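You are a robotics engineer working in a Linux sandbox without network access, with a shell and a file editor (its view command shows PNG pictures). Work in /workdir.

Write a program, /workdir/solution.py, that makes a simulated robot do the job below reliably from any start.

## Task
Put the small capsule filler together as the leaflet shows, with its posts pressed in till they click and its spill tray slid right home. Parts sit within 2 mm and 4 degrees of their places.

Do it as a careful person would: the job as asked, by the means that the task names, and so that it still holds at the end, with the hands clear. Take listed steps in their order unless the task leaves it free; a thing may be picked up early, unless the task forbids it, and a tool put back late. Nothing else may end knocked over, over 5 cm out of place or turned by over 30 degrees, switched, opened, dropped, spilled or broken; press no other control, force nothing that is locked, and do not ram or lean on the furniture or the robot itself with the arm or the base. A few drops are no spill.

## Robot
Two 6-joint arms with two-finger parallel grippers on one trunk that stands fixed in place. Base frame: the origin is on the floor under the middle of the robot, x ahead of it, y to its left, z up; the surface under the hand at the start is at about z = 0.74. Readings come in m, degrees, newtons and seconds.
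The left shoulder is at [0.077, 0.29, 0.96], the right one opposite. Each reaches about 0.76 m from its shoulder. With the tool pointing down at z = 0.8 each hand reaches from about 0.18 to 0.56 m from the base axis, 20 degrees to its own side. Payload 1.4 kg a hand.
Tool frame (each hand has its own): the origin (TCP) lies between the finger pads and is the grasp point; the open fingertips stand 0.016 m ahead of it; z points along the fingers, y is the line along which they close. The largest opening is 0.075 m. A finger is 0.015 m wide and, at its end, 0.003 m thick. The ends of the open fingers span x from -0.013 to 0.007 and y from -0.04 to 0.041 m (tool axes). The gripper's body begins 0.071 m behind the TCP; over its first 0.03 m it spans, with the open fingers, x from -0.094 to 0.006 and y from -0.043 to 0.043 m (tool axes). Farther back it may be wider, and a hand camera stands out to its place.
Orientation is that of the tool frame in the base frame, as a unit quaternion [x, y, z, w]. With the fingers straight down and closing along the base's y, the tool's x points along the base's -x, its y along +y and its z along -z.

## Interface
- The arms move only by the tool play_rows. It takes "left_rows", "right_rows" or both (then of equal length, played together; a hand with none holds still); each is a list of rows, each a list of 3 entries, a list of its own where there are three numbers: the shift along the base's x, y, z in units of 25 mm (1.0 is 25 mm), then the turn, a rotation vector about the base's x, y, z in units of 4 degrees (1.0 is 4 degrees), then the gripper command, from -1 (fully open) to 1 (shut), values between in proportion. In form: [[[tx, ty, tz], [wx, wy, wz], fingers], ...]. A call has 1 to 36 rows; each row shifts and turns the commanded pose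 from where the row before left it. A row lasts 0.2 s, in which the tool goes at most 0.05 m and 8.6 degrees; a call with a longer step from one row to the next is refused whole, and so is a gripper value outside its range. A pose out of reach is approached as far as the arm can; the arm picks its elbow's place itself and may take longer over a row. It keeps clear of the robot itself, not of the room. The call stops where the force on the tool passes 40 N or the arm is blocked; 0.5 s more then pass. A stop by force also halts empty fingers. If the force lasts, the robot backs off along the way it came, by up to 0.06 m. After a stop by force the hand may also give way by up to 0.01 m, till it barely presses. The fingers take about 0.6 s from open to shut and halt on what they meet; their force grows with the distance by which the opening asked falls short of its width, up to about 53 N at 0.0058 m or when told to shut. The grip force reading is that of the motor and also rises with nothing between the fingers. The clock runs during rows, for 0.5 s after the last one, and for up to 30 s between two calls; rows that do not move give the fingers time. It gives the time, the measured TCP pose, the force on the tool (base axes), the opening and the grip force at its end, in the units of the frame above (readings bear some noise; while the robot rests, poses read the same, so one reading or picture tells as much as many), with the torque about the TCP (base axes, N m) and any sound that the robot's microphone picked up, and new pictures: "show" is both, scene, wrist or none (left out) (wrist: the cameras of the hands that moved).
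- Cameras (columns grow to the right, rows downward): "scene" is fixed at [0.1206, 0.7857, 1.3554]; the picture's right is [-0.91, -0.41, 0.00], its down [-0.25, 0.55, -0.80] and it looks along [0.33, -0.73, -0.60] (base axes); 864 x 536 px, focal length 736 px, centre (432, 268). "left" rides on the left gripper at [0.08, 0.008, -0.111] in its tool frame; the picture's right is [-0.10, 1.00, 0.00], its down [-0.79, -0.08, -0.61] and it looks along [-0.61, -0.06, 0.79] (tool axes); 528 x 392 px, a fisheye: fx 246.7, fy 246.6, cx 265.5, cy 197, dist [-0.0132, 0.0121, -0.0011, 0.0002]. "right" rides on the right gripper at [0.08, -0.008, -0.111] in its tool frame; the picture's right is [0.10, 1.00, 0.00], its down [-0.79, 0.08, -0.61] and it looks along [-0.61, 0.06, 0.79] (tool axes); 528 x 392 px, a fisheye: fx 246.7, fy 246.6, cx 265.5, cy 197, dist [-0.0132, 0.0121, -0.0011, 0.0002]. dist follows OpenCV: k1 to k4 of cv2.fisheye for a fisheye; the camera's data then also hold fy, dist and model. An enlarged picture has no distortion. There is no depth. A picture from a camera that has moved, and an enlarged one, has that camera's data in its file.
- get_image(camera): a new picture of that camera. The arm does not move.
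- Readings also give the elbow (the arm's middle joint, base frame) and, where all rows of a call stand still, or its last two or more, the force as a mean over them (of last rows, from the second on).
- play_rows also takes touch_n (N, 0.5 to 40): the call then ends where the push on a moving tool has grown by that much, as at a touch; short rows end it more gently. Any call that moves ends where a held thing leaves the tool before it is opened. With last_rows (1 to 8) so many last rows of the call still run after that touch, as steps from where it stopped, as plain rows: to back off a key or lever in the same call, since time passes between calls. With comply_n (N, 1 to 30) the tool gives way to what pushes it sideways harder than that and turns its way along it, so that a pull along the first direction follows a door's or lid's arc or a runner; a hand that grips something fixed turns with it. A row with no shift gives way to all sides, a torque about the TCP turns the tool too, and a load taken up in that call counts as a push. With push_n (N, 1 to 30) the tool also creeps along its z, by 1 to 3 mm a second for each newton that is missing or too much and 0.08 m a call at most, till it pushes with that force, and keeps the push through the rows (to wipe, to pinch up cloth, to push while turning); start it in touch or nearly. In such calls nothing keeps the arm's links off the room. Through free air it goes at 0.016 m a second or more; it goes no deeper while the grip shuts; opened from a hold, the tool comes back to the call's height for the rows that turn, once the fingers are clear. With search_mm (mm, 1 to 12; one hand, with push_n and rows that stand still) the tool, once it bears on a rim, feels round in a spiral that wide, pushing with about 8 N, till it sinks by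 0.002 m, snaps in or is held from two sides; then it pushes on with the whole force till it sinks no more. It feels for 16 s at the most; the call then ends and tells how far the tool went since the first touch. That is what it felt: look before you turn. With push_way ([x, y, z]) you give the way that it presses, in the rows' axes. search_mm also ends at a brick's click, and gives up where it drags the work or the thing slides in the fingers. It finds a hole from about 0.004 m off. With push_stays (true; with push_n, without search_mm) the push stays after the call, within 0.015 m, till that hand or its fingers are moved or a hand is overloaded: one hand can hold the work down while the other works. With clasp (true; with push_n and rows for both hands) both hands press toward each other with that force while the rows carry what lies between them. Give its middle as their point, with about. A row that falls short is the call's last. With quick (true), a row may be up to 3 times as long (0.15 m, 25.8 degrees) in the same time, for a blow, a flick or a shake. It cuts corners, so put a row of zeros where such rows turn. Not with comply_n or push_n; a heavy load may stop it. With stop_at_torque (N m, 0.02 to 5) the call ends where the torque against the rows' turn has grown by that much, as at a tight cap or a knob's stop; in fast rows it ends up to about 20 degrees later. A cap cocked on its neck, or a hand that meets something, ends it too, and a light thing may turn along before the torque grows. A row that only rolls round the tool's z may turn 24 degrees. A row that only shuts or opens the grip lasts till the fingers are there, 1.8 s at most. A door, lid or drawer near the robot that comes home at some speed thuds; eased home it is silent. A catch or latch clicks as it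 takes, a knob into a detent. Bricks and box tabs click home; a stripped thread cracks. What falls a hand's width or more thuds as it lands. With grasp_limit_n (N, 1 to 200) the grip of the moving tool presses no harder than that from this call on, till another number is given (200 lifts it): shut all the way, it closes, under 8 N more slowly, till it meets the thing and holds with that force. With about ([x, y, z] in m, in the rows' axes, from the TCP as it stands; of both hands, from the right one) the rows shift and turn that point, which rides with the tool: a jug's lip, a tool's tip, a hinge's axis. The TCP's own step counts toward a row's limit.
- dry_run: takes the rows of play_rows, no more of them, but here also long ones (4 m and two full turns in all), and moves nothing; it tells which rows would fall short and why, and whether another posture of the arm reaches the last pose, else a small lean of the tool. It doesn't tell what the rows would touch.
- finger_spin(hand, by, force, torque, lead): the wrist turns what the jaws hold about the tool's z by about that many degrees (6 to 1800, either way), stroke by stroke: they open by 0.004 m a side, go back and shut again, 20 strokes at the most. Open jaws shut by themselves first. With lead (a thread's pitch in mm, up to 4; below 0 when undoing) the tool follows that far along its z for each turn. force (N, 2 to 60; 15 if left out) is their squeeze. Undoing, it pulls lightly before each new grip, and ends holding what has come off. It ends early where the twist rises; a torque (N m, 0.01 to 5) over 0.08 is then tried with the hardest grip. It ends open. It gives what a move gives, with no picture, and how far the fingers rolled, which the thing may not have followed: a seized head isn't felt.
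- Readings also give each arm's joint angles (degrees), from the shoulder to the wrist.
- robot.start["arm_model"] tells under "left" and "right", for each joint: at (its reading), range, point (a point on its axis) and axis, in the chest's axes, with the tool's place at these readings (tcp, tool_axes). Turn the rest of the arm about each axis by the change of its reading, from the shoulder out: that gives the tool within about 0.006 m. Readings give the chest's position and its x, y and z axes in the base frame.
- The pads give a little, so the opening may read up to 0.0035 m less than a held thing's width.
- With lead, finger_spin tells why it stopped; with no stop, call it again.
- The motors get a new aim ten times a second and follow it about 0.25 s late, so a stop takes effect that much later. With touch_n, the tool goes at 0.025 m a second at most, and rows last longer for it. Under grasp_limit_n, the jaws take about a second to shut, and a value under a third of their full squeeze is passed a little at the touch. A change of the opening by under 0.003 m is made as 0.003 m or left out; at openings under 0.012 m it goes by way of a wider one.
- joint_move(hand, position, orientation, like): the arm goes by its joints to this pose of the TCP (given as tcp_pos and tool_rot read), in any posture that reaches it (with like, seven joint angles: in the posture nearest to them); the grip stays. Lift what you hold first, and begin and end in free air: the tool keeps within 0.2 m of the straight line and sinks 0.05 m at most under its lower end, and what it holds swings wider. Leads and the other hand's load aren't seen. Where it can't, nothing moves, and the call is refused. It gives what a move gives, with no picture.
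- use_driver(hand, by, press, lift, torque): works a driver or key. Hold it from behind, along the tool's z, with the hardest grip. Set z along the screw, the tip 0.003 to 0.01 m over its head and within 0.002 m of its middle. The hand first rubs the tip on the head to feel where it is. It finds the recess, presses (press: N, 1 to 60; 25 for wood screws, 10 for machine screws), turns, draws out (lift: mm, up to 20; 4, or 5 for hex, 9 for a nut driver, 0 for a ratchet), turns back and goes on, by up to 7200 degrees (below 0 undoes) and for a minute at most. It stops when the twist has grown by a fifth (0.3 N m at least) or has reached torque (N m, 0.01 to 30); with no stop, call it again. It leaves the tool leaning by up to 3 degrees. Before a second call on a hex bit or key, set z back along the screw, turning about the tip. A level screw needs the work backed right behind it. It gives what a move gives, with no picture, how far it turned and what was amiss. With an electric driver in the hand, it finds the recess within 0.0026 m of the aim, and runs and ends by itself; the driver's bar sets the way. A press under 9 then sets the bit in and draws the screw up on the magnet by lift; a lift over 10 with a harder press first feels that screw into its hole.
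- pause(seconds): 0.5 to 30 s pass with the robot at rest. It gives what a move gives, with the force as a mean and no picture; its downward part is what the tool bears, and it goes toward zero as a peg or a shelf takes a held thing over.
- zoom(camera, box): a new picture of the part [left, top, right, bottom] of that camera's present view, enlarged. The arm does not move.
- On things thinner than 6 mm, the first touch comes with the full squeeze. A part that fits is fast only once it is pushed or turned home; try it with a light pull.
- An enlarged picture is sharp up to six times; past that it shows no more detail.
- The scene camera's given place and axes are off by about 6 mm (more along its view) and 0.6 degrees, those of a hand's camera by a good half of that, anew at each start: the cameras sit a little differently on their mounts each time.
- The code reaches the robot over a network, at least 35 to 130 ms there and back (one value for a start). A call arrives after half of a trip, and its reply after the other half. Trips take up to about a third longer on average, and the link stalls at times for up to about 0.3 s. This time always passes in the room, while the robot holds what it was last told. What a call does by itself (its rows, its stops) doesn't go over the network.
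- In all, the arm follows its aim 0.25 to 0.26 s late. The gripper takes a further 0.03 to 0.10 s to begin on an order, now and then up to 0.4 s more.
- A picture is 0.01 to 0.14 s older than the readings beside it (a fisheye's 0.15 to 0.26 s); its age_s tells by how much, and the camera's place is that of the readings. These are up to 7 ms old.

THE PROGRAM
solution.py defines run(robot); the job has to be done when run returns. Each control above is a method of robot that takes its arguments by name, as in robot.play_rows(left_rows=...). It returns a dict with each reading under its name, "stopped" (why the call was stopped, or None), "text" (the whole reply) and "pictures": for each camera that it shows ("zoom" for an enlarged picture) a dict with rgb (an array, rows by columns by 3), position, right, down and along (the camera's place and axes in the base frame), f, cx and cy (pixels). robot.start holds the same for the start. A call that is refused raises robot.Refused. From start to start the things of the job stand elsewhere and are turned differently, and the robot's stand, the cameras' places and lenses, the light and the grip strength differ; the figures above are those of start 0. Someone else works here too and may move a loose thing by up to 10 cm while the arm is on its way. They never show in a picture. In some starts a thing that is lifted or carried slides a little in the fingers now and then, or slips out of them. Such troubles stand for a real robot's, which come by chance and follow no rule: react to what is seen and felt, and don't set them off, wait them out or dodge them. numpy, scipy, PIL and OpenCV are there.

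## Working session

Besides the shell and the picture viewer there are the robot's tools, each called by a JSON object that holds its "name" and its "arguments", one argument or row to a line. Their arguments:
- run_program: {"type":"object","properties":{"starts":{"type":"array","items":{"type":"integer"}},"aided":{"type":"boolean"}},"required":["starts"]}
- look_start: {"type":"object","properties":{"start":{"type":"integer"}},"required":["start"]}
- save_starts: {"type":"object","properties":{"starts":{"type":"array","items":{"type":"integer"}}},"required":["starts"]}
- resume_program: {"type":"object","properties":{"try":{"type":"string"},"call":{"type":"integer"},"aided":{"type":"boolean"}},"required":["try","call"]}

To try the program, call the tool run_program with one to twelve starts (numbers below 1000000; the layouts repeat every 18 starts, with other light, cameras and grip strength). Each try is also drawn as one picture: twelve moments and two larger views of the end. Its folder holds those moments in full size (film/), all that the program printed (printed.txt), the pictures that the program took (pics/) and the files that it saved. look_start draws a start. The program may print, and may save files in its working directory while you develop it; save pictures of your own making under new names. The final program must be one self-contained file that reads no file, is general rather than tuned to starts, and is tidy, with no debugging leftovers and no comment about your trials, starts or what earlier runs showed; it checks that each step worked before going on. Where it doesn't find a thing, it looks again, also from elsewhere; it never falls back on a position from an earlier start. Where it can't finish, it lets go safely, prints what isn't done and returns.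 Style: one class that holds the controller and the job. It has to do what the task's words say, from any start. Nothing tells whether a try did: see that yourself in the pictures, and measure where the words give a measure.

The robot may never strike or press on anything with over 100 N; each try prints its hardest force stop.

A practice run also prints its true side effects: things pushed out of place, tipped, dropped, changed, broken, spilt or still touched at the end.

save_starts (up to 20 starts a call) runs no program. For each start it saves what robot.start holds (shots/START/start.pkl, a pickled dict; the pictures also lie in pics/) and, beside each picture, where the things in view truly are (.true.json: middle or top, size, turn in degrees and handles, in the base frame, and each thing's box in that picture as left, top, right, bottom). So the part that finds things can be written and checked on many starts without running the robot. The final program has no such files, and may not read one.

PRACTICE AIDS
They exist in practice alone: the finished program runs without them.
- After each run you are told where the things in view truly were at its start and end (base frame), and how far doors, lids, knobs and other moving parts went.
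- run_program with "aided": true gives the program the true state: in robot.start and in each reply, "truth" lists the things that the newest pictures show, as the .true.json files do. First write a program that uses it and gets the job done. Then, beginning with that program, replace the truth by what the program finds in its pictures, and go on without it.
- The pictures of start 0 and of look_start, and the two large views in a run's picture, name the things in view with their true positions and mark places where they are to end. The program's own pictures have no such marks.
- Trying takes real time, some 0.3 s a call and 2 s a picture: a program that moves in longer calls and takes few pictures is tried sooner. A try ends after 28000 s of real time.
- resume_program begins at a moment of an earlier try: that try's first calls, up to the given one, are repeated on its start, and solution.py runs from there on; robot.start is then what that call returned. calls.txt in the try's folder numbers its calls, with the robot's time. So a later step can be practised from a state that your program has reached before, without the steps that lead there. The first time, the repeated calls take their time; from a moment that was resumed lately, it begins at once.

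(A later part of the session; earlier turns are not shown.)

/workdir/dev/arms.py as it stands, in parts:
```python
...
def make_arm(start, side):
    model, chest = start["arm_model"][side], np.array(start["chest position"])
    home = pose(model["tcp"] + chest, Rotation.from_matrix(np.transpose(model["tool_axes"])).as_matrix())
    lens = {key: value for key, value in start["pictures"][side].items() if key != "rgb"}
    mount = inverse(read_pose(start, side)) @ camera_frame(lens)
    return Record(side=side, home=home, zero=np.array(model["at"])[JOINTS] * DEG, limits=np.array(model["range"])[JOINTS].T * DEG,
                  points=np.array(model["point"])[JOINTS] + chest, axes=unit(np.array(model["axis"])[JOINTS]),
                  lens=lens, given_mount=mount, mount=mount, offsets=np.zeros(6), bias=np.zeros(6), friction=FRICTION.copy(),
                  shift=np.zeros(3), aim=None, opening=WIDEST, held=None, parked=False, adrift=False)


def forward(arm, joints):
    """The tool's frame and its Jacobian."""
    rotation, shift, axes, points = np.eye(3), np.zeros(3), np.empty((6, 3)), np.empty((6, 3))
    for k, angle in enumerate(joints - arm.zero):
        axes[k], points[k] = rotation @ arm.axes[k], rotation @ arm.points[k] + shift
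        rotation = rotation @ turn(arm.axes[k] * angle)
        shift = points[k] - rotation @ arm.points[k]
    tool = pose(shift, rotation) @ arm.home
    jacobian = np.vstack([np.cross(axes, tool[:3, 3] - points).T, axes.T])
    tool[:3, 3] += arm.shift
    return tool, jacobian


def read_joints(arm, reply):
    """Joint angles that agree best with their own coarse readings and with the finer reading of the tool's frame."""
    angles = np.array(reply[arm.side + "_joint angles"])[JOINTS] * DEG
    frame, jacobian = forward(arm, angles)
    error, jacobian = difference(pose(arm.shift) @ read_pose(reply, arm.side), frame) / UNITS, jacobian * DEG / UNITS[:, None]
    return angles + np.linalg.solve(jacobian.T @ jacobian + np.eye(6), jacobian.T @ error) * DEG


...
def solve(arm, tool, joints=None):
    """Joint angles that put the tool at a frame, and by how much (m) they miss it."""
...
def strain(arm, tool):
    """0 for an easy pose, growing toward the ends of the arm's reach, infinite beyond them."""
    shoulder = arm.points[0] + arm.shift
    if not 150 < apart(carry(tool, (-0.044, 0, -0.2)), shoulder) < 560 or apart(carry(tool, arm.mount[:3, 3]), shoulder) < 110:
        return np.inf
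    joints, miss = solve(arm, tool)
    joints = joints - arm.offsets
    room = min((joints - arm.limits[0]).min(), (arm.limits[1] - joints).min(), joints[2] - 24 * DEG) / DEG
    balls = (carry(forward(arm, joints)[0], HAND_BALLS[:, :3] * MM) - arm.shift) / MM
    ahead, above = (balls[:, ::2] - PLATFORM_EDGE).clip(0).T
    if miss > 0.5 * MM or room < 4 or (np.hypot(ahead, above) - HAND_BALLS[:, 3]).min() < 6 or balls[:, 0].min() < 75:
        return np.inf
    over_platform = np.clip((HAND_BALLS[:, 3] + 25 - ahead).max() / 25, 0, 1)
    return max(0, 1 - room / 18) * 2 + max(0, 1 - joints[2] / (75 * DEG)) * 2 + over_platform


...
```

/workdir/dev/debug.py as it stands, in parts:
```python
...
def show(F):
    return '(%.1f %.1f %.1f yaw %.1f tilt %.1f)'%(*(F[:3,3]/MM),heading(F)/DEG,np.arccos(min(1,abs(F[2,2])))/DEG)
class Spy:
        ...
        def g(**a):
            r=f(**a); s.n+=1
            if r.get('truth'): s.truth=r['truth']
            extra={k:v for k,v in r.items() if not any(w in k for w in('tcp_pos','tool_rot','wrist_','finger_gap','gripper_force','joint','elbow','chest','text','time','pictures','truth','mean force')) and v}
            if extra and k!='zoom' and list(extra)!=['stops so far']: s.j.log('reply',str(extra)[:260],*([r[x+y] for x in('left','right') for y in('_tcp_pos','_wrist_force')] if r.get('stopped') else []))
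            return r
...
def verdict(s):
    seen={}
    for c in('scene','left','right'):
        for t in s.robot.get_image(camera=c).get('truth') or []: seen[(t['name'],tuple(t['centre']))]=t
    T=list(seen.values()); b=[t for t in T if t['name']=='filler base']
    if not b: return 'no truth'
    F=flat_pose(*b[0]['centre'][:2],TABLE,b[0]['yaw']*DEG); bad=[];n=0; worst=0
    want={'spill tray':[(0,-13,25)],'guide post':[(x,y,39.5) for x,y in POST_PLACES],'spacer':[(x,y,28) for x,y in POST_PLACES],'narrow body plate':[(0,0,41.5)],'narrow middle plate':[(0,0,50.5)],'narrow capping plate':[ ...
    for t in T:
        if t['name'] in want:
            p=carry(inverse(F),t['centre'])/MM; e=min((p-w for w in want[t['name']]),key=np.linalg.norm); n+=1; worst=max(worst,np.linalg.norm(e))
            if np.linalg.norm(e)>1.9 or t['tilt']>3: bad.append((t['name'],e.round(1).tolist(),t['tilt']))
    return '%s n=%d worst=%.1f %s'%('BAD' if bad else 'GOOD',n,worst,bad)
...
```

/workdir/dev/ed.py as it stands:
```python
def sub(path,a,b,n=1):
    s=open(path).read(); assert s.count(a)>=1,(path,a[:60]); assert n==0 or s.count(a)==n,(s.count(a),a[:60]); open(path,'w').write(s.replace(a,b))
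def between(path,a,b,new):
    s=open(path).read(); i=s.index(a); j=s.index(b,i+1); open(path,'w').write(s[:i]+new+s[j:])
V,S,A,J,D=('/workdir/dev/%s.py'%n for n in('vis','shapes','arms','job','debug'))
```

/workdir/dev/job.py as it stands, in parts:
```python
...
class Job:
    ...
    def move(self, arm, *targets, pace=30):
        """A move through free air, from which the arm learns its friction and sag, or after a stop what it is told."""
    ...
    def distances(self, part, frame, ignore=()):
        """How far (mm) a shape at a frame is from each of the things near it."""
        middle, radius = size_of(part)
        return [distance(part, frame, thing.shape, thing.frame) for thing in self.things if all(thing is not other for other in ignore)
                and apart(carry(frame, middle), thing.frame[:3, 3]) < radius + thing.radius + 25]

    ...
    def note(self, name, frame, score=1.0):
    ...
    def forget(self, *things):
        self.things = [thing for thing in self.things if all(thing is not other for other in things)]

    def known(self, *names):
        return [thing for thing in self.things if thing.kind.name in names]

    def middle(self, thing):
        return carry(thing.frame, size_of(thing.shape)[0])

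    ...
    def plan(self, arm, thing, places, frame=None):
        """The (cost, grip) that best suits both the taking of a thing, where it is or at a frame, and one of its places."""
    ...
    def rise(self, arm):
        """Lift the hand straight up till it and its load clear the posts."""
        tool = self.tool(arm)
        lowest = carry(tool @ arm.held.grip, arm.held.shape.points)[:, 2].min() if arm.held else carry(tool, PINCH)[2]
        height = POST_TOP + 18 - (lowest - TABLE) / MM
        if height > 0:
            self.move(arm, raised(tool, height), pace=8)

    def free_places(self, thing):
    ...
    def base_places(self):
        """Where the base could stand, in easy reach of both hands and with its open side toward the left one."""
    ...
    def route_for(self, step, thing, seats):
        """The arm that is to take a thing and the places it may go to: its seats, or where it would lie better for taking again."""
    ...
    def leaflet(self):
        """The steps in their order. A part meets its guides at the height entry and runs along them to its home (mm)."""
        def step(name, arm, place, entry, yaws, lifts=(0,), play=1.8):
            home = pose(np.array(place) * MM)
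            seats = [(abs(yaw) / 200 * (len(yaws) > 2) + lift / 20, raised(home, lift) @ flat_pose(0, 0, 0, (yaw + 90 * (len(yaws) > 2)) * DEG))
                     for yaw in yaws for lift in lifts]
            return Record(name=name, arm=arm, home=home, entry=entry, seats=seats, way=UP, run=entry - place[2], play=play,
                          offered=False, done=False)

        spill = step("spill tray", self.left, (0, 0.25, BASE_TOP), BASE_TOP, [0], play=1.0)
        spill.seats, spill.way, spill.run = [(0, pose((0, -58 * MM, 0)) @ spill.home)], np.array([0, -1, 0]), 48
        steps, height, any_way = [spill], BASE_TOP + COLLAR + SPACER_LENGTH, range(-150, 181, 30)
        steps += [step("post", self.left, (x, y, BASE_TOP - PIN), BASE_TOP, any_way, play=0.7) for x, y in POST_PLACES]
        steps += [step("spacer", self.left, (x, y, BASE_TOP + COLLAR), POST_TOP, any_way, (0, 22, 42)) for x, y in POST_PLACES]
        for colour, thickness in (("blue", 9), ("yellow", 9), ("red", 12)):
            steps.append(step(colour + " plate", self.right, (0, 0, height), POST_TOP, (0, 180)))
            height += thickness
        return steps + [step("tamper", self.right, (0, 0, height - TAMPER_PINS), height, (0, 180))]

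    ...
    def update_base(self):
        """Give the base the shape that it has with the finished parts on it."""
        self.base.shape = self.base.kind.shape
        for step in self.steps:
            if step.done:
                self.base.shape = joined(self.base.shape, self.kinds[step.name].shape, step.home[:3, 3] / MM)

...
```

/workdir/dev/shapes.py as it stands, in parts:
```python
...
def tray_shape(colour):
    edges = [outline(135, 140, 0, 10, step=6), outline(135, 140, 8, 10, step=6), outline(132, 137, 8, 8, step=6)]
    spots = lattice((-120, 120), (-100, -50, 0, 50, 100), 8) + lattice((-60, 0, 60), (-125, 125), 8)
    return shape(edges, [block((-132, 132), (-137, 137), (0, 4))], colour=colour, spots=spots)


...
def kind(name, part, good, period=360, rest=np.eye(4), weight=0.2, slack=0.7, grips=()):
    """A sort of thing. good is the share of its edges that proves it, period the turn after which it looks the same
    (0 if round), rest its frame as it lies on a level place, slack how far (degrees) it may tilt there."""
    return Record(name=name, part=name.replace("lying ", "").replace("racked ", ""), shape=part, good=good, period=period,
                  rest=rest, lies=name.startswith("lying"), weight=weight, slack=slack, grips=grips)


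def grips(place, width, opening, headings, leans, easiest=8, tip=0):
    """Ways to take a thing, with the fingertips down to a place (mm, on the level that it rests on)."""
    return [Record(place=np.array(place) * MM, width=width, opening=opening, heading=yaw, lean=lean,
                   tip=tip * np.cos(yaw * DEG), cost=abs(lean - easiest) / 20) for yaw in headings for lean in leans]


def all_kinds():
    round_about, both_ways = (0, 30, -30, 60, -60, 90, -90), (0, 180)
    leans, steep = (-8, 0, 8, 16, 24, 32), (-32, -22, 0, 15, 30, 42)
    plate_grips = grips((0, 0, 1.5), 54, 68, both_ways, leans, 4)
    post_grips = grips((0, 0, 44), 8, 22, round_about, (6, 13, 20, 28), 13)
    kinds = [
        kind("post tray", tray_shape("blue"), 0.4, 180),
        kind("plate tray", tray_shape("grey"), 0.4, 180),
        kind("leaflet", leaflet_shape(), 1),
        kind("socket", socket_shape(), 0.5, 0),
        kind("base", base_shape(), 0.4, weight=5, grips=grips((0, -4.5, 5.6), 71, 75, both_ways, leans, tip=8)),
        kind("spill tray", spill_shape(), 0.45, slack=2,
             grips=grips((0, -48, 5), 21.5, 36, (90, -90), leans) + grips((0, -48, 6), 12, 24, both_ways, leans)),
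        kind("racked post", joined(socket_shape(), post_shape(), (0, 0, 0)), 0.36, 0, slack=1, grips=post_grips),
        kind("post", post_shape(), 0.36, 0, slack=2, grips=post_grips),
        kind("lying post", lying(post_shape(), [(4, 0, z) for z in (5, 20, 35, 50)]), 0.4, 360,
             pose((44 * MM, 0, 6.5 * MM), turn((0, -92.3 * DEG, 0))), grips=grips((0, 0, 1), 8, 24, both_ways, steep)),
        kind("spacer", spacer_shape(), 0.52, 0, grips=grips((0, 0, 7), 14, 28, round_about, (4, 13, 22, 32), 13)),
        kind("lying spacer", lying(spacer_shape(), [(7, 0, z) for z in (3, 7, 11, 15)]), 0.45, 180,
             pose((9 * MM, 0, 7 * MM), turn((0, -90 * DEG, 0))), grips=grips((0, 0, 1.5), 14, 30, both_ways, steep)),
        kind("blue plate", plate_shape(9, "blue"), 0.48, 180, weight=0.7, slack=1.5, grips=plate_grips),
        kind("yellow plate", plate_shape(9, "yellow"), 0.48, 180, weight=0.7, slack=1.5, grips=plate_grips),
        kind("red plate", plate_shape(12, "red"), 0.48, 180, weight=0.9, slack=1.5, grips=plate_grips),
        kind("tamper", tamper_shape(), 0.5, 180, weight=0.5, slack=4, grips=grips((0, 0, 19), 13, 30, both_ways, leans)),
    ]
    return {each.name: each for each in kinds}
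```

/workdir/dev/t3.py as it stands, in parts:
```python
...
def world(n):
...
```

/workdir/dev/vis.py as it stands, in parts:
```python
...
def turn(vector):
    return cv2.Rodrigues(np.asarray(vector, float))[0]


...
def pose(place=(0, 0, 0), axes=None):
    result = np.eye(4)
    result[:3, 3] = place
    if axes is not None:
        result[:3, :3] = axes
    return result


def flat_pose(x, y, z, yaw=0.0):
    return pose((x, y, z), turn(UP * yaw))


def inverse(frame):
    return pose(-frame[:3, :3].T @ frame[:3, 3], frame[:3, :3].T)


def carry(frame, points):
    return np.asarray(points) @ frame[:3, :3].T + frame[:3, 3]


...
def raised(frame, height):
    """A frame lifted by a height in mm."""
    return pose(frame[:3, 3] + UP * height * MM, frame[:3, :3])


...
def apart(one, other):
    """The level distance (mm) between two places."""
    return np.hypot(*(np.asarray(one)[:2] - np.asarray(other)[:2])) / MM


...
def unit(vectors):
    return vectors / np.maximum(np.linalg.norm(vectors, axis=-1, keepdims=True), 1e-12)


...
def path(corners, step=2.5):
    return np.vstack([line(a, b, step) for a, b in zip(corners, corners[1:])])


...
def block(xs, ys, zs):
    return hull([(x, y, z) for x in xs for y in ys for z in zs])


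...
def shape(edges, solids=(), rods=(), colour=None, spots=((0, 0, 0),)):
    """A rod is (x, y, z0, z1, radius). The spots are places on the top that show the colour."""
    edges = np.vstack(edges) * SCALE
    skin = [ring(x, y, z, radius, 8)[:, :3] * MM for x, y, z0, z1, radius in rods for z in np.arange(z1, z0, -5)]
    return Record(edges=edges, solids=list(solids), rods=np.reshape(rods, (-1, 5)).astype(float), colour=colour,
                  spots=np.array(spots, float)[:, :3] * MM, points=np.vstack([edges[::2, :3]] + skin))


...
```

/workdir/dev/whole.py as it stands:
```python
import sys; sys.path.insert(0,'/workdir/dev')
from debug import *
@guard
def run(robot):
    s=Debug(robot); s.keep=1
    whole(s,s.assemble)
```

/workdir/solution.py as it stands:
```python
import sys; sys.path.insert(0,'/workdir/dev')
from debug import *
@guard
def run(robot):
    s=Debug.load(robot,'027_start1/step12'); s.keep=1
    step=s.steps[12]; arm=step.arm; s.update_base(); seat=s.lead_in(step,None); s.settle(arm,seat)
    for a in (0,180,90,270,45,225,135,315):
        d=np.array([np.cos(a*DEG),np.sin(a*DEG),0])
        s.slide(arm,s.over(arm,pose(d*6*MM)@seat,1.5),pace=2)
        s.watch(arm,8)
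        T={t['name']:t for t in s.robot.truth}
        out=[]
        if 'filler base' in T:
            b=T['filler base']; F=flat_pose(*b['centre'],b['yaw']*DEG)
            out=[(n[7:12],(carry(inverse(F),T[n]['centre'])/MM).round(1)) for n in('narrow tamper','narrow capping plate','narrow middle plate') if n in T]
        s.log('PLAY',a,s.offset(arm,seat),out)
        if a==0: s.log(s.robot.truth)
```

```bash
cd /workdir; cp dev/whole.py solution.py; cd dev; python3 - <<'E'
from ed import *
sub(J,'''step("tamper", self.right, (0, 0, height - TAMPER_PINS), height, (0, 180))]''','''step("tamper", self.right, (0, 0, height - TAMPER_PINS), height, (0, 180), play=2.8)]''')
sub(D,"if np.linalg.norm(e)>1.9 or t['tilt']>3","if np.linalg.norm(e)>2.7 or abs(e[2])>1.2 or t['tilt']>3")
E
cat > t10.py <<'E'
from t3 import *
def setup(n):
    j=world(n); P=j.base_places(); j.base.frame=P[0][1]
    for p in j.known('racked post'): j.note('socket',p.frame); j.forget(p)
    j.forget(*j.known('spill tray'))
    c=np.mean([t.frame[:3,3] for t in j.known('post tray','plate tray')],0); j.note('leaflet',pose((c[0]+.23,c[1],TABLE)))
    for st in j.steps[:5]: st.done=True
    j.update_base(); return j
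def tryit(j,th,k):
    st=j.steps[5+k]; seats=[(p,j.base.frame@s) for p,s in st.seats]; t=time.time()
    arm,places=j.route_for(st,th,seats); c,g=j.plan(arm,th,places)
    return '%s %s %.1f %s %.0fs'%(arm.side[0],'direct' if places is seats else 'relay',c,g and (g.heading,g.lean,g.place[2]/MM),time.time()-t)
if __name__=='__main__':
  for n in (9,11,16,17):
    j=setup(n); tray=j.known('post tray')[0]
    for th in j.known('lying spacer'):
        print(n,show(th.frame@inverse(th.kind.rest)),'in tray',(carry(inverse(tray.frame),j.middle(th))/MM).round(),'r %.0f'%apart(j.middle(th),j.left.points[0]),[tryit(j,th,k) for k in (0,3)])
E
python3 t10.py
```

```text
9 (560.0 205.0 740.0 yaw 8.0 tilt 0.0) in tray [-10. 163.   7.] r 509 ['l relay 9.0 (0, 15, np.float64(1.5)) 28s', 'l direct 4.9 (0, 30, np.float64(1.5)) 1s']
11 (516.0 180.0 740.0 yaw 169.0 tilt 0.0) in tray [ 76. 166.   7.] r 472 ['l relay 8.8 (0, 15, np.float64(1.5)) 30s', 'l direct 5.0 (0, 30, np.float64(1.5)) 1s']
16 (572.0 172.0 740.0 yaw 20.0 tilt 0.0) in tray [103. 163.   7.] r 528 ['l direct 5.3 (0, 42, np.float64(1.5)) 1s', 'l direct 5.1 (0, 30, np.float64(1.5)) 1s']
17 (539.0 175.0 740.0 yaw 153.0 tilt 0.0) in tray [150.  79.   7.] r 495 ['l direct 6.1 (0, 42, np.float64(1.5)) 1s', 'l direct 7.8 (0, 30, np.float64(1.5)) 1s']
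17 (518.0 484.0 740.0 yaw 87.0 tilt 0.0) in tray [-159.   58.    7.] r 494 ['l direct 3.5 (0, 42, np.float64(1.5)) 2s', 'l direct 5.2 (0, 30, np.float64(1.5)) 2s']
```

```bash
cd /workdir/dev; python3 - <<'E'
from ed import *
sub(S,'''    return shape(edges, [block((-132, 132), (-137, 137), (0, 4))], colour=colour, spots=spots)''','''    rims = [block(*sides, (0, 8)) for s in (1, -1) for sides in (((s * 132, s * 135), (-135, 135)), ((-130, 130), (s * 137, s * 140)))]
    return shape(edges, [block((-132, 132), (-137, 137), (0, 4))] + rims, colour=colour, spots=spots)''')
sub(S,'''def grips(place, width, opening, headings, leans, easiest=8, tip=0):''','''def grips(place, width, opening, headings, leans, easiest=8, tip=0, cost=0):''')
sub(S,'''cost=abs(lean - easiest) / 20)''','''cost=cost + abs(lean - easiest) / 20)''')
sub(S,'''turn((0, -90 * DEG, 0))), grips=grips((0, 0, 1.5), 14, 30, both_ways, steep)),''','''turn((0, -90 * DEG, 0))),
             grips=grips((0, 0, 1.5), 14, 28, both_ways, steep) + grips((0, 0, 4), 14, 24, both_ways, steep, cost=1.5)
             + grips((0, 0, 2), 18, 32, (90, -90), leans, cost=1)),''')
E
python3 t10.py
cat > t11.py <<'E'
from t10 import *
rng=np.random.default_rng(int(sys.argv[1]))
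for i in range(14):
    n=int(rng.integers(18)); j=setup(n); j.forget(*j.known('lying spacer','spacer')); tray=j.known('post tray')[0]
    while 1:
        p=np.r_[rng.uniform(-160,160,2),0]; inside=abs(p[0])<123 and abs(p[1])<128
        if inside or abs(p[0])>145 or abs(p[1])>150:
            F=pose(carry(tray.frame,p*MM)+UP*4*MM*inside)@flat_pose(0,0,0,rng.uniform(0,6.3))@j.kinds['lying spacer'].rest
            if min(j.distances(j.kinds['lying spacer'].shape,F,[tray])+[9])>0 and F[0,3]>0.2: break
    th=j.note('lying spacer',F)
    print(n,show(th.frame@inverse(th.kind.rest)),'in tray',p.round(),'r %.0f'%apart(j.middle(th),j.left.points[0]),[tryit(j,th,k) for k in (int(rng.integers(4)),)],flush=True)
E
(python3 t11.py 1 > /tmp/a1.txt & python3 t11.py 2 > /tmp/a2.txt; wait); cat /tmp/a1.txt /tmp/a2.txt
```

```text
9 (560.0 205.0 740.0 yaw 8.0 tilt 0.0) in tray [-10. 163.   7.] r 509 ['l relay 8.9 (0, 15, np.float64(1.5)) 71s', 'l direct 4.7 (0, 30, np.float64(1.5)) 3s']
11 (516.0 180.0 740.0 yaw 169.0 tilt 0.0) in tray [ 76. 166.   7.] r 472 ['l relay 8.8 (0, 15, np.float64(1.5)) 78s', 'l direct 4.7 (0, 30, np.float64(1.5)) 5s']
16 (572.0 172.0 740.0 yaw 20.0 tilt 0.0) in tray [103. 163.   7.] r 528 ['l direct 5.5 (0, 42, np.float64(1.5)) 2s', 'l direct 5.0 (0, 30, np.float64(1.5)) 2s']
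17 (539.0 175.0 740.0 yaw 153.0 tilt 0.0) in tray [150.  79.   7.] r 495 ['l direct 8.1 (0, 42, np.float64(1.5)) 5s', 'l direct 9.6 (0, 30, np.float64(1.5)) 70s']
17 (518.0 484.0 740.0 yaw 87.0 tilt 0.0) in tray [-159.   58.    7.] r 494 ['l direct 3.6 (0, 42, np.float64(1.5)) 3s', 'l direct 5.0 (0, 30, np.float64(1.5)) 3s']
8 (258.1 307.5 740.0 yaw -88.0 tilt 0.0) in tray [  16. -151.    0.] r 198 ['l direct 9.1 (180, -32, np.float64(1.5)) 98s']
15 (552.3 279.5 744.0 yaw 109.4 tilt 0.0) in tray [-54.  92.   0.] r 493 ['l direct 7.8 (0, 42, np.float64(4.0)) 5s']
2 (301.9 452.0 744.0 yaw 73.4 tilt 0.0) in tray [-117.  -31.    0.] r 286 ['l direct 5.4 (0, 42, np.float64(1.5)) 4s']
9 (339.0 86.9 744.0 yaw 175.1 tilt 0.0) in tray [ 80. -70.   0.] r 351 ['l direct 6.1 (0, 30, np.float64(1.5)) 5s']
2 (427.5 197.1 740.0 yaw -164.6 tilt 0.0) in tray [148.  72.   0.] r 382 ['l direct 9.5 (0, 30, np.float64(1.5)) 90s']
16 (563.2 384.0 740.0 yaw -173.7 tilt 0.0) in tray [-109.  150.    0.] r 510 ['l direct 6.0 (0, 30, np.float64(1.5)) 2s']
5 (437.3 322.4 744.0 yaw 22.5 tilt 0.0) in tray [  9. -13.   0.] r 378 ['l direct 5.3 (0, 42, np.float64(1.5)) 4s']
8 (440.7 213.7 744.0 yaw 93.9 tilt 0.0) in tray [113.  30.   0.] r 390 ['l direct 6.2 (180, -32, np.float64(1.5)) 5s']
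6 (363.5 172.0 744.0 yaw -88.2 tilt 0.0) in tray [3. 3. 0.] r 329 ['l direct 6.1 (180, -32, np.float64(1.5)) 4s']
0 (452.2 179.5 744.0 yaw -75.9 tilt 0.0) in tray [102.  59.   0.] r 410 ['l direct 7.6 (180, -22, np.float64(1.5)) 4s']
15 (361.2 128.2 744.0 yaw 29.4 tilt 0.0) in tray [ 97. -99.   0.] r 347 ['l direct 5.9 (180, -32, np.float64(1.5)) 4s']
3 (496.4 277.9 744.0 yaw 170.3 tilt 0.0) in tray [116. 120.   0.] r 437 ['l direct 6.2 (0, 42, np.float64(1.5)) 4s']
11 (384.3 407.0 740.0 yaw -100.1 tilt 0.0) in tray [-158.   47.    0.] r 341 ['l direct 4.1 (0, 42, np.float64(1.5)) 4s']
7 (318.0 214.2 744.0 yaw -129.2 tilt 0.0) in tray [-70. -91.   0.] r 272 ['l direct 6.2 (180, -32, np.float64(1.5)) 7s']
15 (560.6 289.5 744.0 yaw 33.2 tilt 0.0) in tray [-64. 101.   0.] r 501 ['l direct 10.1 (0, 42, np.float64(4.0)) 67s']
6 (260.1 101.9 744.0 yaw 19.9 tilt 0.0) in tray [  73. -100.    0.] r 281 ['l direct 6.1 (180, -32, np.float64(1.5)) 3s']
10 (400.4 294.1 744.0 yaw 54.2 tilt 0.0) in tray [50. 20.  0.] r 341 ['l direct 5.4 (0, 42, np.float64(1.5)) 6s']
13 (399.9 279.2 744.0 yaw -131.4 tilt 0.0) in tray [ 54. -25.   0.] r 341 ['l direct 5.4 (0, 42, np.float64(1.5)) 5s']
16 (375.3 220.0 744.0 yaw 67.6 tilt 0.0) in tray [ 59. -35.   0.] r 325 ['l direct 6.3 (180, -32, np.float64(1.5)) 7s']
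5 (575.2 332.8 744.0 yaw -80.0 tilt 0.0) in tray [  4. 125.   0.] r 516 ['l direct 9.0 (0, 42, np.float64(4.0)) 5s']
17 (334.3 263.0 744.0 yaw 37.7 tilt 0.0) in tray [  62. -126.    0.] r 277 ['l direct 5.9 (180, -32, np.float64(1.5)) 2s']
17 (506.2 213.2 744.0 yaw 146.7 tilt 0.0) in tray [112.  46.   0.] r 455 ['l direct 5.2 (0, 42, np.float64(1.5)) 4s']
10 (494.7 321.3 744.0 yaw 158.2 tilt 0.0) in tray [ 30. 116.   0.] r 435 ['l relay 10.1 (0, 15, np.float64(4.0)) 77s']
8 (515.0 291.5 744.0 yaw 179.8 tilt 0.0) in tray [ 36. 105.   0.] r 455 ['l direct 7.5 (0, 30, np.float64(4.0)) 3s']
1 (444.2 279.0 744.0 yaw 78.0 tilt 0.0) in tray [-52.   7.   0.] r 385 ['l direct 6.1 (180, -32, np.float64(1.5)) 6s']
4 (520.7 451.1 740.0 yaw 164.8 tilt 0.0) in tray [-148.   65.    0.] r 485 ['l direct 8.3 (0, 42, np.float64(1.5)) 4s']
4 (393.2 208.2 744.0 yaw -8.5 tilt 0.0) in tray [107. -37.   0.] r 346 ['l direct 6.4 (0, 30, np.float64(1.5)) 6s']
14 (435.3 140.9 744.0 yaw 70.8 tilt 0.0) in tray [ 85. -30.   0.] r 408 ['l direct 6.1 (180, -32, np.float64(1.5)) 6s']
```

```bash
cd /workdir/dev; cat > /tmp/p.py <<'E'
import sys; sys.path.insert(0,'/workdir/dev')
from t10 import *
import cProfile,pstats
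j=setup(9); th=j.known('lying spacer')[0]
cProfile.run('print(tryit(j,th,0))','/tmp/prof'); pstats.Stats('/tmp/prof').sort_stats('cumtime').print_stats(22)
E
python3 /tmp/p.py | cut -c1-150
```

```text
l relay 8.9 (0, 15, np.float64(1.5)) 89s
Sat Dec 26 05:42:59 2026    /tmp/prof

         57788466 function calls (57777441 primitive calls) in 88.535 seconds

   Ordered by: cumulative time
   List reduced from 213 to 22 due to restriction <22>

   ncalls  tottime  percall  cumtime  percall filename:lineno(function)
        1    0.000    0.000   88.535   88.535 {built-in method builtins.exec}
        1    0.000    0.000   88.534   88.534 <string>:1(<module>)
        1    0.000    0.000   88.534   88.534 /workdir/dev/t10.py:9(tryit)
       54    0.017    0.000   88.488    1.639 /workdir/dev/job.py:414(plan)
        1    0.002    0.002   88.324   88.324 /workdir/dev/job.py:595(route_for)
    37781    0.109    0.000   87.342    0.002 /workdir/dev/job.py:144(cost)
    37781    0.699    0.000   84.323    0.002 /workdir/dev/arms.py:93(strain)
     1064    0.143    0.000   83.320    0.078 /workdir/dev/job.py:404(best_place)
    25055    4.195    0.000   77.585    0.003 /workdir/dev/arms.py:76(solve)
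   292894   21.922    0.000   59.348    0.000 /workdir/dev/arms.py:44(forward)
  2025252   17.193    0.000   17.193    0.000 {Rodrigues}
  1757413    1.824    0.000   15.768    0.000 /workdir/dev/vis.py:19(turn)
   267839    1.350    0.000   10.435    0.000 /workdir/dev/vis.py:57(difference)
   267839    0.421    0.000    4.385    0.000 /workdir/dev/vis.py:23(turn_vector)
439904/428887    0.126    0.000    3.393    0.000 {built-in method builtins.min}
        2    0.000    0.000    3.270    1.635 /workdir/dev/job.py:600(<lambda>)
```

```bash
cd /workdir/dev; python3 - <<'E'
from ed import *
between(A,"def forward(","def read_joints(",'''def forward(arm, joints):
    """The tool's frame and its Jacobian."""
    angles = (joints - arm.zero)[:, None, None]
    chain = np.eye(4) + np.sin(angles) * arm.twists + (1 - np.cos(angles)) * arm.twists @ arm.twists
    for k in range(1, 6):
        chain[k] = chain[k - 1] @ chain[k]
    tool = chain[-1] @ arm.home
    axes, points = (chain[:, :3] @ arm.lines).T
    (a, b, c), (x, y, z) = axes, tool[:3, 3:] - points
    tool[:3, 3] += arm.shift
    return tool, np.array([b * z - c * y, c * x - a * z, a * y - b * x, a, b, c])


''')
between(A,"    return Record(side=side, home=home","def forward(",'''    points, axes, twists = np.array(model["point"])[JOINTS] + chest, unit(np.array(model["axis"])[JOINTS]), np.zeros((6, 4, 4))
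    twists[:, :3, :3], twists[:, :3, 3] = np.cross(np.eye(3), axes[:, None]), np.cross(points, axes)
    return Record(side=side, home=home, zero=np.array(model["at"])[JOINTS] * DEG, limits=np.array(model["range"])[JOINTS].T * DEG,
                  points=points, axes=axes, twists=twists, lines=np.dstack([np.c_[axes, np.zeros(6)], np.c_[points, np.ones(6)]]),
                  lens=lens, given_mount=mount, mount=mount, offsets=np.zeros(6), bias=np.zeros(6), friction=FRICTION.copy(),
                  shift=np.zeros(3), aim=None, opening=WIDEST, held=None, parked=False, adrift=False)


''')
sub(A,'''    if not 150 < apart(carry(tool, (-0.044, 0, -0.2)), shoulder) < 560 or apart(carry(tool, arm.mount[:3, 3]), shoulder) < 110:
        return np.inf
''','''    if not 150 < apart(carry(tool, (-0.044, 0, -0.2)), shoulder) < 560 or apart(carry(tool, arm.mount[:3, 3]), shoulder) < 110:
        return np.inf
    if tool[2, 2] > -0.2:
        return np.inf
''')
E
cat > /tmp/q.py <<'E'
import sys; sys.path.insert(0,'/workdir/dev')
from t10 import *
def old(arm, joints):
    rotation, shift, axes, points = np.eye(3), np.zeros(3), np.empty((6, 3)), np.empty((6, 3))
    for k, angle in enumerate(joints - arm.zero):
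        axes[k], points[k] = rotation @ arm.axes[k], rotation @ arm.points[k] + shift
        rotation = rotation @ turn(arm.axes[k] * angle)
        shift = points[k] - rotation @ arm.points[k]
    tool = pose(shift, rotation) @ arm.home
    jacobian = np.vstack([np.cross(axes, tool[:3, 3] - points).T, axes.T])
    tool[:3, 3] += arm.shift
    return tool, jacobian
j=setup(9); q=np.random.randn(6)
for a in j.arms: print([abs(x-y).max() for x,y in zip(old(a,q),forward(a,q))])
E
python3 /tmp/q.py; python3 /tmp/p.py | cut -c1-150 | head -20
```

```text
[np.float64(7.771561172376096e-16), np.float64(7.771561172376096e-16)]
[np.float64(4.440892098500626e-16), np.float64(4.85722573273506e-16)]
l relay 8.9 (0, 15, np.float64(1.5)) 17s
Sat Dec 26 05:43:41 2026    /tmp/prof

         7252726 function calls (7248269 primitive calls) in 17.222 seconds

   Ordered by: cumulative time
   List reduced from 211 to 22 due to restriction <22>

   ncalls  tottime  percall  cumtime  percall filename:lineno(function)
        1    0.000    0.000   17.222   17.222 {built-in method builtins.exec}
        1    0.000    0.000   17.222   17.222 <string>:1(<module>)
        1    0.000    0.000   17.221   17.221 /workdir/dev/t10.py:9(tryit)
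       54    0.021    0.000   17.168    0.318 /workdir/dev/job.py:414(plan)
        1    0.004    0.004   17.033   17.033 /workdir/dev/job.py:595(route_for)
    37781    0.126    0.000   15.711    0.000 /workdir/dev/job.py:144(cost)
     1064    0.141    0.000   12.397    0.012 /workdir/dev/job.py:404(best_place)
    37781    0.400    0.000   11.393    0.000 /workdir/dev/arms.py:95(strain)
     7752    1.202    0.000    9.747    0.001 /workdir/dev/arms.py:78(solve)
     2488    0.152    0.000    4.186    0.002 /workdir/dev/job.py:138(distances)
    66954    3.090    0.000    3.512    0.000 /workdir/dev/arms.py:46(forward)
```

```bash
cd /workdir/dev; python3 - <<'E'
from ed import *
sub(J,'''        if height > 0:
            self.move(arm, raised(tool, height), pace=8)
''','''        inward = unit((arm.points[0] - tool[:3, 3]) * (1, 1, 0))
        targets = [raised(pose(inward * back * MM) @ tool, height) for back in (0, 25, 60)]
        if height > 0:
            self.move(arm, min(targets, key=lambda target: solve(arm, target)[1] > MM), pace=8)
''')
E
cat > /workdir/dev/sm.sh <<'E'
#!/bin/bash
# summary of a run: sm.sh 029
for d in /workdir/runs/$1_start*; do echo "== $(basename $d)"; grep -E "TROUBLE|STUCK|VERDICT|FAILED|SAY|Error|relay|stopped|thud|reply" $d/log.txt | grep -v "'heard': 'snap'}" | cut -c1-${2:-170} | head -${3:-14}; done
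E
chmod +x sm.sh
```

```text
(no output)
```

{"name": "run_program", "arguments": {
  "starts": [9,11,16,17,3,10],
  "aided": true
}}

```text
start 9: the program ran to its end; ended at 897 s after 533 calls; force stops 0; side effects: none; picture: runs/029_start9/film.png
truly, at the start (base frame, m): filler base middle [0.463, -0.085, 0.751], turned -53.0 degrees; spill tray middle [0.336, 0.168, 0.753], turned -83.0 degrees; spacer middle [0.318, 0.279, 0.753], turned 10.0 degrees; spacer middle [0.352, 0.086, 0.753], turned 81.0 degrees; spacer middle [0.435, 0.19, 0.753], turned -110.0 degrees; spacer middle [0.56, 0.205, 0.746], turned -82.0 degrees; narrow body plate middle [0.389, -0.337, 0.748], turned -91.0 degrees; narrow middle plate middle [0.471, -0.339, 0.748], turned -91.0 degrees; narrow capping plate middle [0.307, -0.336, 0.75], turned -91.0 degrees; narrow tamper middle [0.465, -0.458, 0.761], turned -162.0 degrees; guide post middle [0.473, 0.269, 0.777], turned -83.0 degrees; guide post middle [0.48, 0.213, 0.777], turned -83.0 degrees; guide post middle [0.486, 0.158, 0.777], turned -83.0 degrees; guide post middle [0.493, 0.102, 0.777], turned -83.0 degrees; plate tray middle [0.389, -0.373, 0.744], turned -91.0 degrees; post tray middle [0.399, 0.175, 0.747], turned -83.0 degrees
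truly, at the end (base frame, m): filler base middle [0.342, -0.067, 0.751], turned -137.0 degrees; spill tray middle [0.333, -0.058, 0.765], turned -137.0 degrees; spacer middle [0.309, -0.122, 0.768], turned -35.0 degrees; spacer middle [0.286, -0.099, 0.768], turned 68.0 degrees; spacer middle [0.376, -0.013, 0.768], turned -142.0 degrees; spacer middle [0.398, -0.037, 0.768], turned -1.0 degrees; narrow body plate middle [0.342, -0.067, 0.782], turned 43.0 degrees; narrow middle plate middle [0.342, -0.068, 0.791], turned 43.0 degrees; narrow capping plate middle [0.342, -0.068, 0.801], turned -137.0 degrees; narrow tamper middle [0.341, -0.068, 0.814], turned -137.0 degrees; guide post middle [0.398, -0.036, 0.78], turned -126.0 degrees; guide post middle [0.308, -0.122, 0.78], turned -119.0 degrees; guide post middle [0.376, -0.013, 0.78], turned -113.0 degrees; guide post middle [0.286, -0.098, 0.78], turned -105.0 degrees; plate tray middle [0.389, -0.373, 0.744], turned -91.0 degrees; post tray middle [0.399, 0.175, 0.747], turned -83.0 degrees

start 11: the program ran to its end; ended at 909 s after 522 calls; force stops 0; side effects: none; picture: runs/029_start11/film.png
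truly, at the start (base frame, m): filler base middle [0.443, -0.021, 0.751], turned -157.0 degrees; spill tray middle [0.27, 0.248, 0.753], turned 103.0 degrees; spacer middle [0.258, 0.143, 0.753], turned 40.0 degrees; spacer middle [0.338, 0.363, 0.753], turned -2.0 degrees; spacer middle [0.516, 0.18, 0.746], turned 79.0 degrees; spacer middle [0.302, 0.351, 0.753], turned -166.0 degrees; narrow body plate middle [0.403, -0.322, 0.748], turned -95.0 degrees; narrow middle plate middle [0.484, -0.328, 0.748], turned -95.0 degrees; narrow capping plate middle [0.321, -0.315, 0.75], turned -95.0 degrees; narrow tamper middle [0.321, -0.466, 0.761], turned 175.0 degrees; guide post middle [0.427, 0.335, 0.777], turned -87.0 degrees; guide post middle [0.43, 0.279, 0.777], turned -87.0 degrees; guide post middle [0.432, 0.223, 0.777], turned -87.0 degrees; guide post middle [0.435, 0.167, 0.777], turned -87.0 degrees; post tray middle [0.346, 0.247, 0.747], turned -87.0 degrees; plate tray middle [0.4, -0.357, 0.744], turned -95.0 degrees
truly, at the end (base frame, m): filler base middle [0.335, -0.026, 0.751], turned -135.0 degrees; spill tray middle [0.326, -0.016, 0.765], turned -135.0 degrees; spacer middle [0.279, -0.058, 0.768], turned 28.0 degrees; spacer middle [0.303, -0.081, 0.768], turned -65.0 degrees; spacer middle [0.389, 0.007, 0.768], turned -127.0 degrees; spacer middle [0.367, 0.03, 0.768], turned 138.0 degrees; narrow body plate middle [0.335, -0.026, 0.782], turned -135.0 degrees; narrow middle plate middle [0.335, -0.026, 0.791], turned -135.0 degrees; narrow capping plate middle [0.335, -0.026, 0.801], turned -135.0 degrees; narrow tamper middle [0.335, -0.025, 0.814], turned -135.0 degrees; guide post middle [0.39, 0.007, 0.78], turned -138.0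 degrees; guide post middle [0.302, -0.081, 0.78], turned -128.0 degrees; guide post middle [0.367, 0.03, 0.78], turned -120.0 degrees; guide post middle [0.28, -0.058, 0.78], turned -115.0 degrees; plate tray middle [0.4, -0.357, 0.744], turned -95.0 degrees; post tray middle [0.346, 0.247, 0.747], turned -87.0 degrees

start 16: the program ran to its end; ended at 776 s after 464 calls; force stops 0; side effects: none; picture: runs/029_start16/film.png
truly, at the start (base frame, m): filler base middle [0.403, 0.003, 0.751], turned -93.0 degrees; spill tray middle [0.374, 0.315, 0.753], turned 67.0 degrees; spacer middle [0.453, 0.283, 0.753], turned -43.0 degrees; spacer middle [0.281, 0.163, 0.753], turned 68.0 degrees; spacer middle [0.455, 0.391, 0.753], turned 130.0 degrees; spacer middle [0.572, 0.172, 0.746], turned -70.0 degrees; narrow body plate middle [0.429, -0.242, 0.748], turned -96.0 degrees; narrow middle plate middle [0.51, -0.25, 0.748], turned -96.0 degrees; narrow capping plate middle [0.347, -0.234, 0.75], turned -96.0 degrees; narrow tamper middle [0.417, -0.366, 0.761], turned -6.0 degrees; guide post middle [0.498, 0.361, 0.777], turned -91.0 degrees; guide post middle [0.497, 0.305, 0.777], turned -91.0 degrees; guide post middle [0.496, 0.249, 0.777], turned -91.0 degrees; guide post middle [0.495, 0.193, 0.777], turned -91.0 degrees; plate tray middle [0.425, -0.278, 0.744], turned -96.0 degrees; post tray middle [0.411, 0.278, 0.747], turned -91.0 degrees
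truly, at the end (base frame, m): filler base middle [0.364, 0.013, 0.751], turned -136.0 degrees; spill tray middle [0.355, 0.023, 0.765], turned -136.0 degrees; spacer middle [0.398, 0.068, 0.768], turned -86.0 degrees; spacer middle [0.308, -0.018, 0.768], turned 22.0 degrees; spacer middle [0.329, -0.041, 0.768], turned 105.0 degrees; narrow body plate middle [0.363, 0.013, 0.782], turned -137.0 degrees; narrow middle plate middle [0.363, 0.013, 0.791], turned -137.0 degrees; narrow capping plate middle [0.363, 0.013, 0.801], turned -137.0 degrees; narrow tamper middle [0.362, 0.013, 0.814], turned 43.0 degrees; guide post middle [0.419, 0.045, 0.78], turned -147.0 degrees; guide post middle [0.33, -0.041, 0.78], turned -139.0 degrees; guide post middle [0.397, 0.068, 0.78], turned -130.0 degrees; guide post middle [0.308, -0.018, 0.78], turned -122.0 degrees; post tray middle [0.411, 0.279, 0.747], turned -91.0 degrees; plate tray middle [0.425, -0.278, 0.744], turned -96.0 degrees

start 17: the program ran to its end; ended at 846 s after 492 calls; force stops 0; side effects: none; picture: runs/029_start17/film.png
truly, at the start (base frame, m): filler base middle [0.528, 0.025, 0.751], turned 19.0 degrees; spill tray middle [0.367, 0.293, 0.753], turned -62.0 degrees; spacer middle [0.608, 0.192, 0.749], turned 9.0 degrees; spacer middle [0.539, 0.175, 0.746], turned 63.0 degrees; spacer middle [0.453, 0.43, 0.753], turned 16.0 degrees; spacer middle [0.518, 0.484, 0.746], turned -3.0 degrees; narrow body plate middle [0.503, -0.192, 0.748], turned -90.0 degrees; narrow middle plate middle [0.585, -0.192, 0.748], turned -90.0 degrees; narrow capping plate middle [0.421, -0.192, 0.75], turned -90.0 degrees; narrow tamper middle [0.502, -0.316, 0.761], turned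 0.0 degrees; guide post middle [0.545, 0.409, 0.777], turned -90.0 degrees; guide post middle [0.545, 0.353, 0.777], turned -90.0 degrees; guide post middle [0.545, 0.297, 0.777], turned -90.0 degrees; guide post middle [0.545, 0.241, 0.777], turned -90.0 degrees; post tray middle [0.46, 0.325, 0.747], turned -90.0 degrees; plate tray middle [0.503, -0.228, 0.744], turned -90.0 degrees
truly, at the end (base frame, m): filler base middle [0.413, 0.045, 0.751], turned -135.0 degrees; spill tray middle [0.405, 0.054, 0.765], turned -135.0 degrees; spacer middle [0.359, 0.012, 0.768], turned 38.0 degrees; spacer middle [0.381, -0.011, 0.768], turned -114.0 degrees; spacer middle [0.445, 0.1, 0.768], turned -49.0 degrees; spacer middle [0.468, 0.077, 0.768], turned 57.0 degrees; narrow body plate middle [0.413, 0.045, 0.782], turned -135.0 degrees; narrow middle plate middle [0.413, 0.044, 0.791], turned -134.0 degrees; narrow capping plate middle [0.413, 0.045, 0.801], turned -134.0 degrees; narrow tamper middle [0.412, 0.045, 0.814], turned 45.0 degrees; guide post middle [0.468, 0.078, 0.78], turned -148.0 degrees; guide post middle [0.381, -0.011, 0.78], turned -143.0 degrees; guide post middle [0.445, 0.1, 0.78], turned -134.0 degrees; guide post middle [0.358, 0.012, 0.78], turned -126.0 degrees; post tray middle [0.46, 0.325, 0.747], turned -90.0 degrees; plate tray middle [0.503, -0.228, 0.744], turned -90.0 degrees

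start 3: the program ran to its end; ended at 874 s after 502 calls; force stops 0; side effects: none; picture: runs/029_start3/film.png
truly, at the start (base frame, m): filler base middle [0.451, 0.101, 0.751], turned -52.0 degrees; spill tray middle [0.294, 0.444, 0.753], turned 111.0 degrees; spacer middle [0.286, 0.274, 0.753], turned 97.0 degrees; spacer middle [0.411, 0.507, 0.753], turned -163.0 degrees; spacer middle [0.323, 0.332, 0.753], turned -151.0 degrees; spacer middle [0.445, 0.275, 0.753], turned -111.0 degrees; narrow body plate middle [0.389, -0.136, 0.748], turned -85.0 degrees; narrow middle plate middle [0.47, -0.129, 0.748], turned -85.0 degrees; narrow capping plate middle [0.307, -0.143, 0.75], turned -85.0 degrees; narrow tamper middle [0.392, -0.314, 0.759], turned -175.0 degrees; guide post middle [0.451, 0.475, 0.777], turned -87.0 degrees; guide post middle [0.454, 0.419, 0.777], turned -87.0 degrees; guide post middle [0.456, 0.363, 0.777], turned -87.0 degrees; guide post middle [0.458, 0.307, 0.777], turned -87.0 degrees; plate tray middle [0.392, -0.172, 0.744], turned -85.0 degrees; post tray middle [0.37, 0.387, 0.747], turned -87.0 degrees
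truly, at the end (base frame, m): filler base middle [0.359, 0.076, 0.751], turned -128.0 degrees; spill tray middle [0.348, 0.083, 0.765], turned -128.0 degrees; spacer middle [0.333, 0.017, 0.768], turned 104.0 degrees; spacer middle [0.385, 0.134, 0.768], turned 164.0 degrees; spacer middle [0.308, 0.037, 0.768], turned -104.0 degrees; narrow body plate middle [0.359, 0.076, 0.782], turned -128.0 degrees; narrow middle plate middle [0.359, 0.076, 0.791], turned -128.0 degrees; narrow capping plate middle [0.358, 0.076, 0.801], turned -128.0 degrees; narrow tamper middle [0.359, 0.075, 0.814], turned -128.0 degrees; guide post middle [0.41, 0.115, 0.78], turned -151.0 degrees; guide post middle [0.333, 0.017, 0.78], turned -143.0 degrees; guide post middle [0.384, 0.134, 0.78], turned -138.0 degrees; guide post middle [0.308, 0.037, 0.78], turned -126.0 degrees; post tray middle [0.37, 0.387, 0.747], turned -87.0 degrees; plate tray middle [0.392, -0.172, 0.744], turned -85.0 degrees

start 10: the program ran to its end; ended at 2856 s after 1276 calls; force stops 0; side effects: none; picture: runs/029_start10/film.png
truly, at the start (base frame, m): filler base middle [0.42, 0.036, 0.751], turned -38.0 degrees; spill tray middle [0.358, 0.338, 0.753], turned 13.0 degrees; spacer middle [0.341, 0.254, 0.753], turned 42.0 degrees; spacer middle [0.329, 0.173, 0.749], turned -118.0 degrees; spacer middle [0.296, 0.462, 0.753], turned 25.0 degrees; spacer middle [0.335, 0.456, 0.753], turned 34.0 degrees; narrow body plate middle [0.342, -0.201, 0.748], turned -70.0 degrees; narrow middle plate middle [0.419, -0.173, 0.748], turned -70.0 degrees; narrow capping plate middle [0.265, -0.229, 0.75], turned -70.0 degrees; narrow tamper middle [0.377, -0.341, 0.761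], turned 65.0 degrees; guide post middle [0.456, 0.432, 0.777], turned -86.0 degrees; guide post middle [0.46, 0.376, 0.777], turned -86.0 degrees; guide post middle [0.463, 0.321, 0.777], turned -86.0 degrees; guide post middle [0.467, 0.265, 0.777], turned -86.0 degrees; plate tray middle [0.355, -0.235, 0.744], turned -70.0 degrees; post tray middle [0.377, 0.343, 0.747], turned -86.0 degrees
truly, at the end (base frame, m): filler base middle [0.35, 0.026, 0.751], turned -131.0 degrees; spill tray middle [0.34, 0.034, 0.765], turned -131.0 degrees; spacer middle [0.296, -0.01, 0.768], turned 12.0 degrees; spacer middle [0.329, 0.173, 0.749], turned -118.0 degrees; spacer middle [0.321, -0.032, 0.768], turned -12.0 degrees; spacer middle [0.379, 0.083, 0.768], turned 11.0 degrees; narrow body plate middle [0.342, -0.201, 0.748], turned -70.0 degrees; narrow middle plate middle [0.419, -0.173, 0.748], turned -70.0 degrees; narrow capping plate middle [0.265, -0.229, 0.75], turned -70.0 degrees; narrow tamper middle [0.303, -0.368, 0.761], turned 65.0 degrees; guide post middle [0.403, 0.062, 0.78], turned -148.0 degrees; guide post middle [0.321, -0.031, 0.78], turned -142.0 degrees; guide post middle [0.379, 0.083, 0.78], turned -131.0 degrees; guide post middle [0.297, -0.01, 0.78], turned -120.0 degrees; post tray middle [0.377, 0.343, 0.747], turned -86.0 degrees; plate tray middle [0.355, -0.235, 0.744], turned -70.0 degrees
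FAILED the spacer could not be fitted
```

```bash
cd /workdir; dev/sm.sh 029
```

```text
== 029_start10
[435] TROUBLE the spacer was not found
[479] TROUBLE the spacer was not found
[543] TROUBLE the spacer was not found
[640] TROUBLE the spacer was not found
[718] TROUBLE the spacer was not found
[796] TROUBLE the spacer was not found
[874] TROUBLE the spacer was not found
[952] TROUBLE the spacer was not found
[1030] TROUBLE the spacer was not found
[1110] TROUBLE the spacer was not found
[1188] TROUBLE the spacer was not found
[1272] TROUBLE the spacer was not found
[1272] FAILED the spacer could not be fitted
[1276] VERDICT BAD n=14 worst=401.3 [('spacer', [-35.2, -96.3, -19.0], 0), ('narrow body plate', [176.6, 142.9, -33.5], 0), ('narrow middle plate', [104.9, 182.6, -42.5],
== 029_start11
[445] STUCK [-3.79 -4.85 18.1   1.07 -0.1   4.17]
[473] STUCK [-15.15  -1.09  15.07   0.19   3.     0.13]
[522] VERDICT BAD n=13 worst=1.2 [('spacer', [0.5, -1.2, 0.0], 180)] cpu 81 real 607 sim 908
== 029_start16
[464] VERDICT BAD n=13 worst=2.0 [('spacer', [0.2, 0.6, 0.0], 180)] cpu 80 real 504 sim 776
== 029_start17
[492] VERDICT BAD n=13 worst=1.2 [('spacer', [0.2, 1.0, 0.0], 180), ('spacer', [0.5, 0.3, 0.0], 180)] cpu 85 real 568 sim 846
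== 029_start3
[502] VERDICT GOOD n=13 worst=1.3 [] cpu 88 real 578 sim 873
== 029_start9
[415] reply {'stopped': 'stopped in row 9 (right hand): the held thing left the tool; the commanded pose is now the measured one', 'stopped in row 9 (right hand)': 'the h
[415] TROUBLE the right arm stopped: stopped in row 9 (right hand): the held thing left the tool; the commanded pose is now the measured one
[464] reply {'stopped': 'stopped in row 7 (right hand): the held thing left the tool; the commanded pose is now the measured one', 'stopped in row 7 (right hand)': 'the h
[464] TROUBLE the right arm stopped: stopped in row 7 (right hand): the held thing left the tool; the commanded pose is now the measured one
[533] VERDICT BAD n=13 worst=1.8 [('spacer', [0.6, 0.3, 0.0], 180)] cpu 91 real 578 sim 897
```

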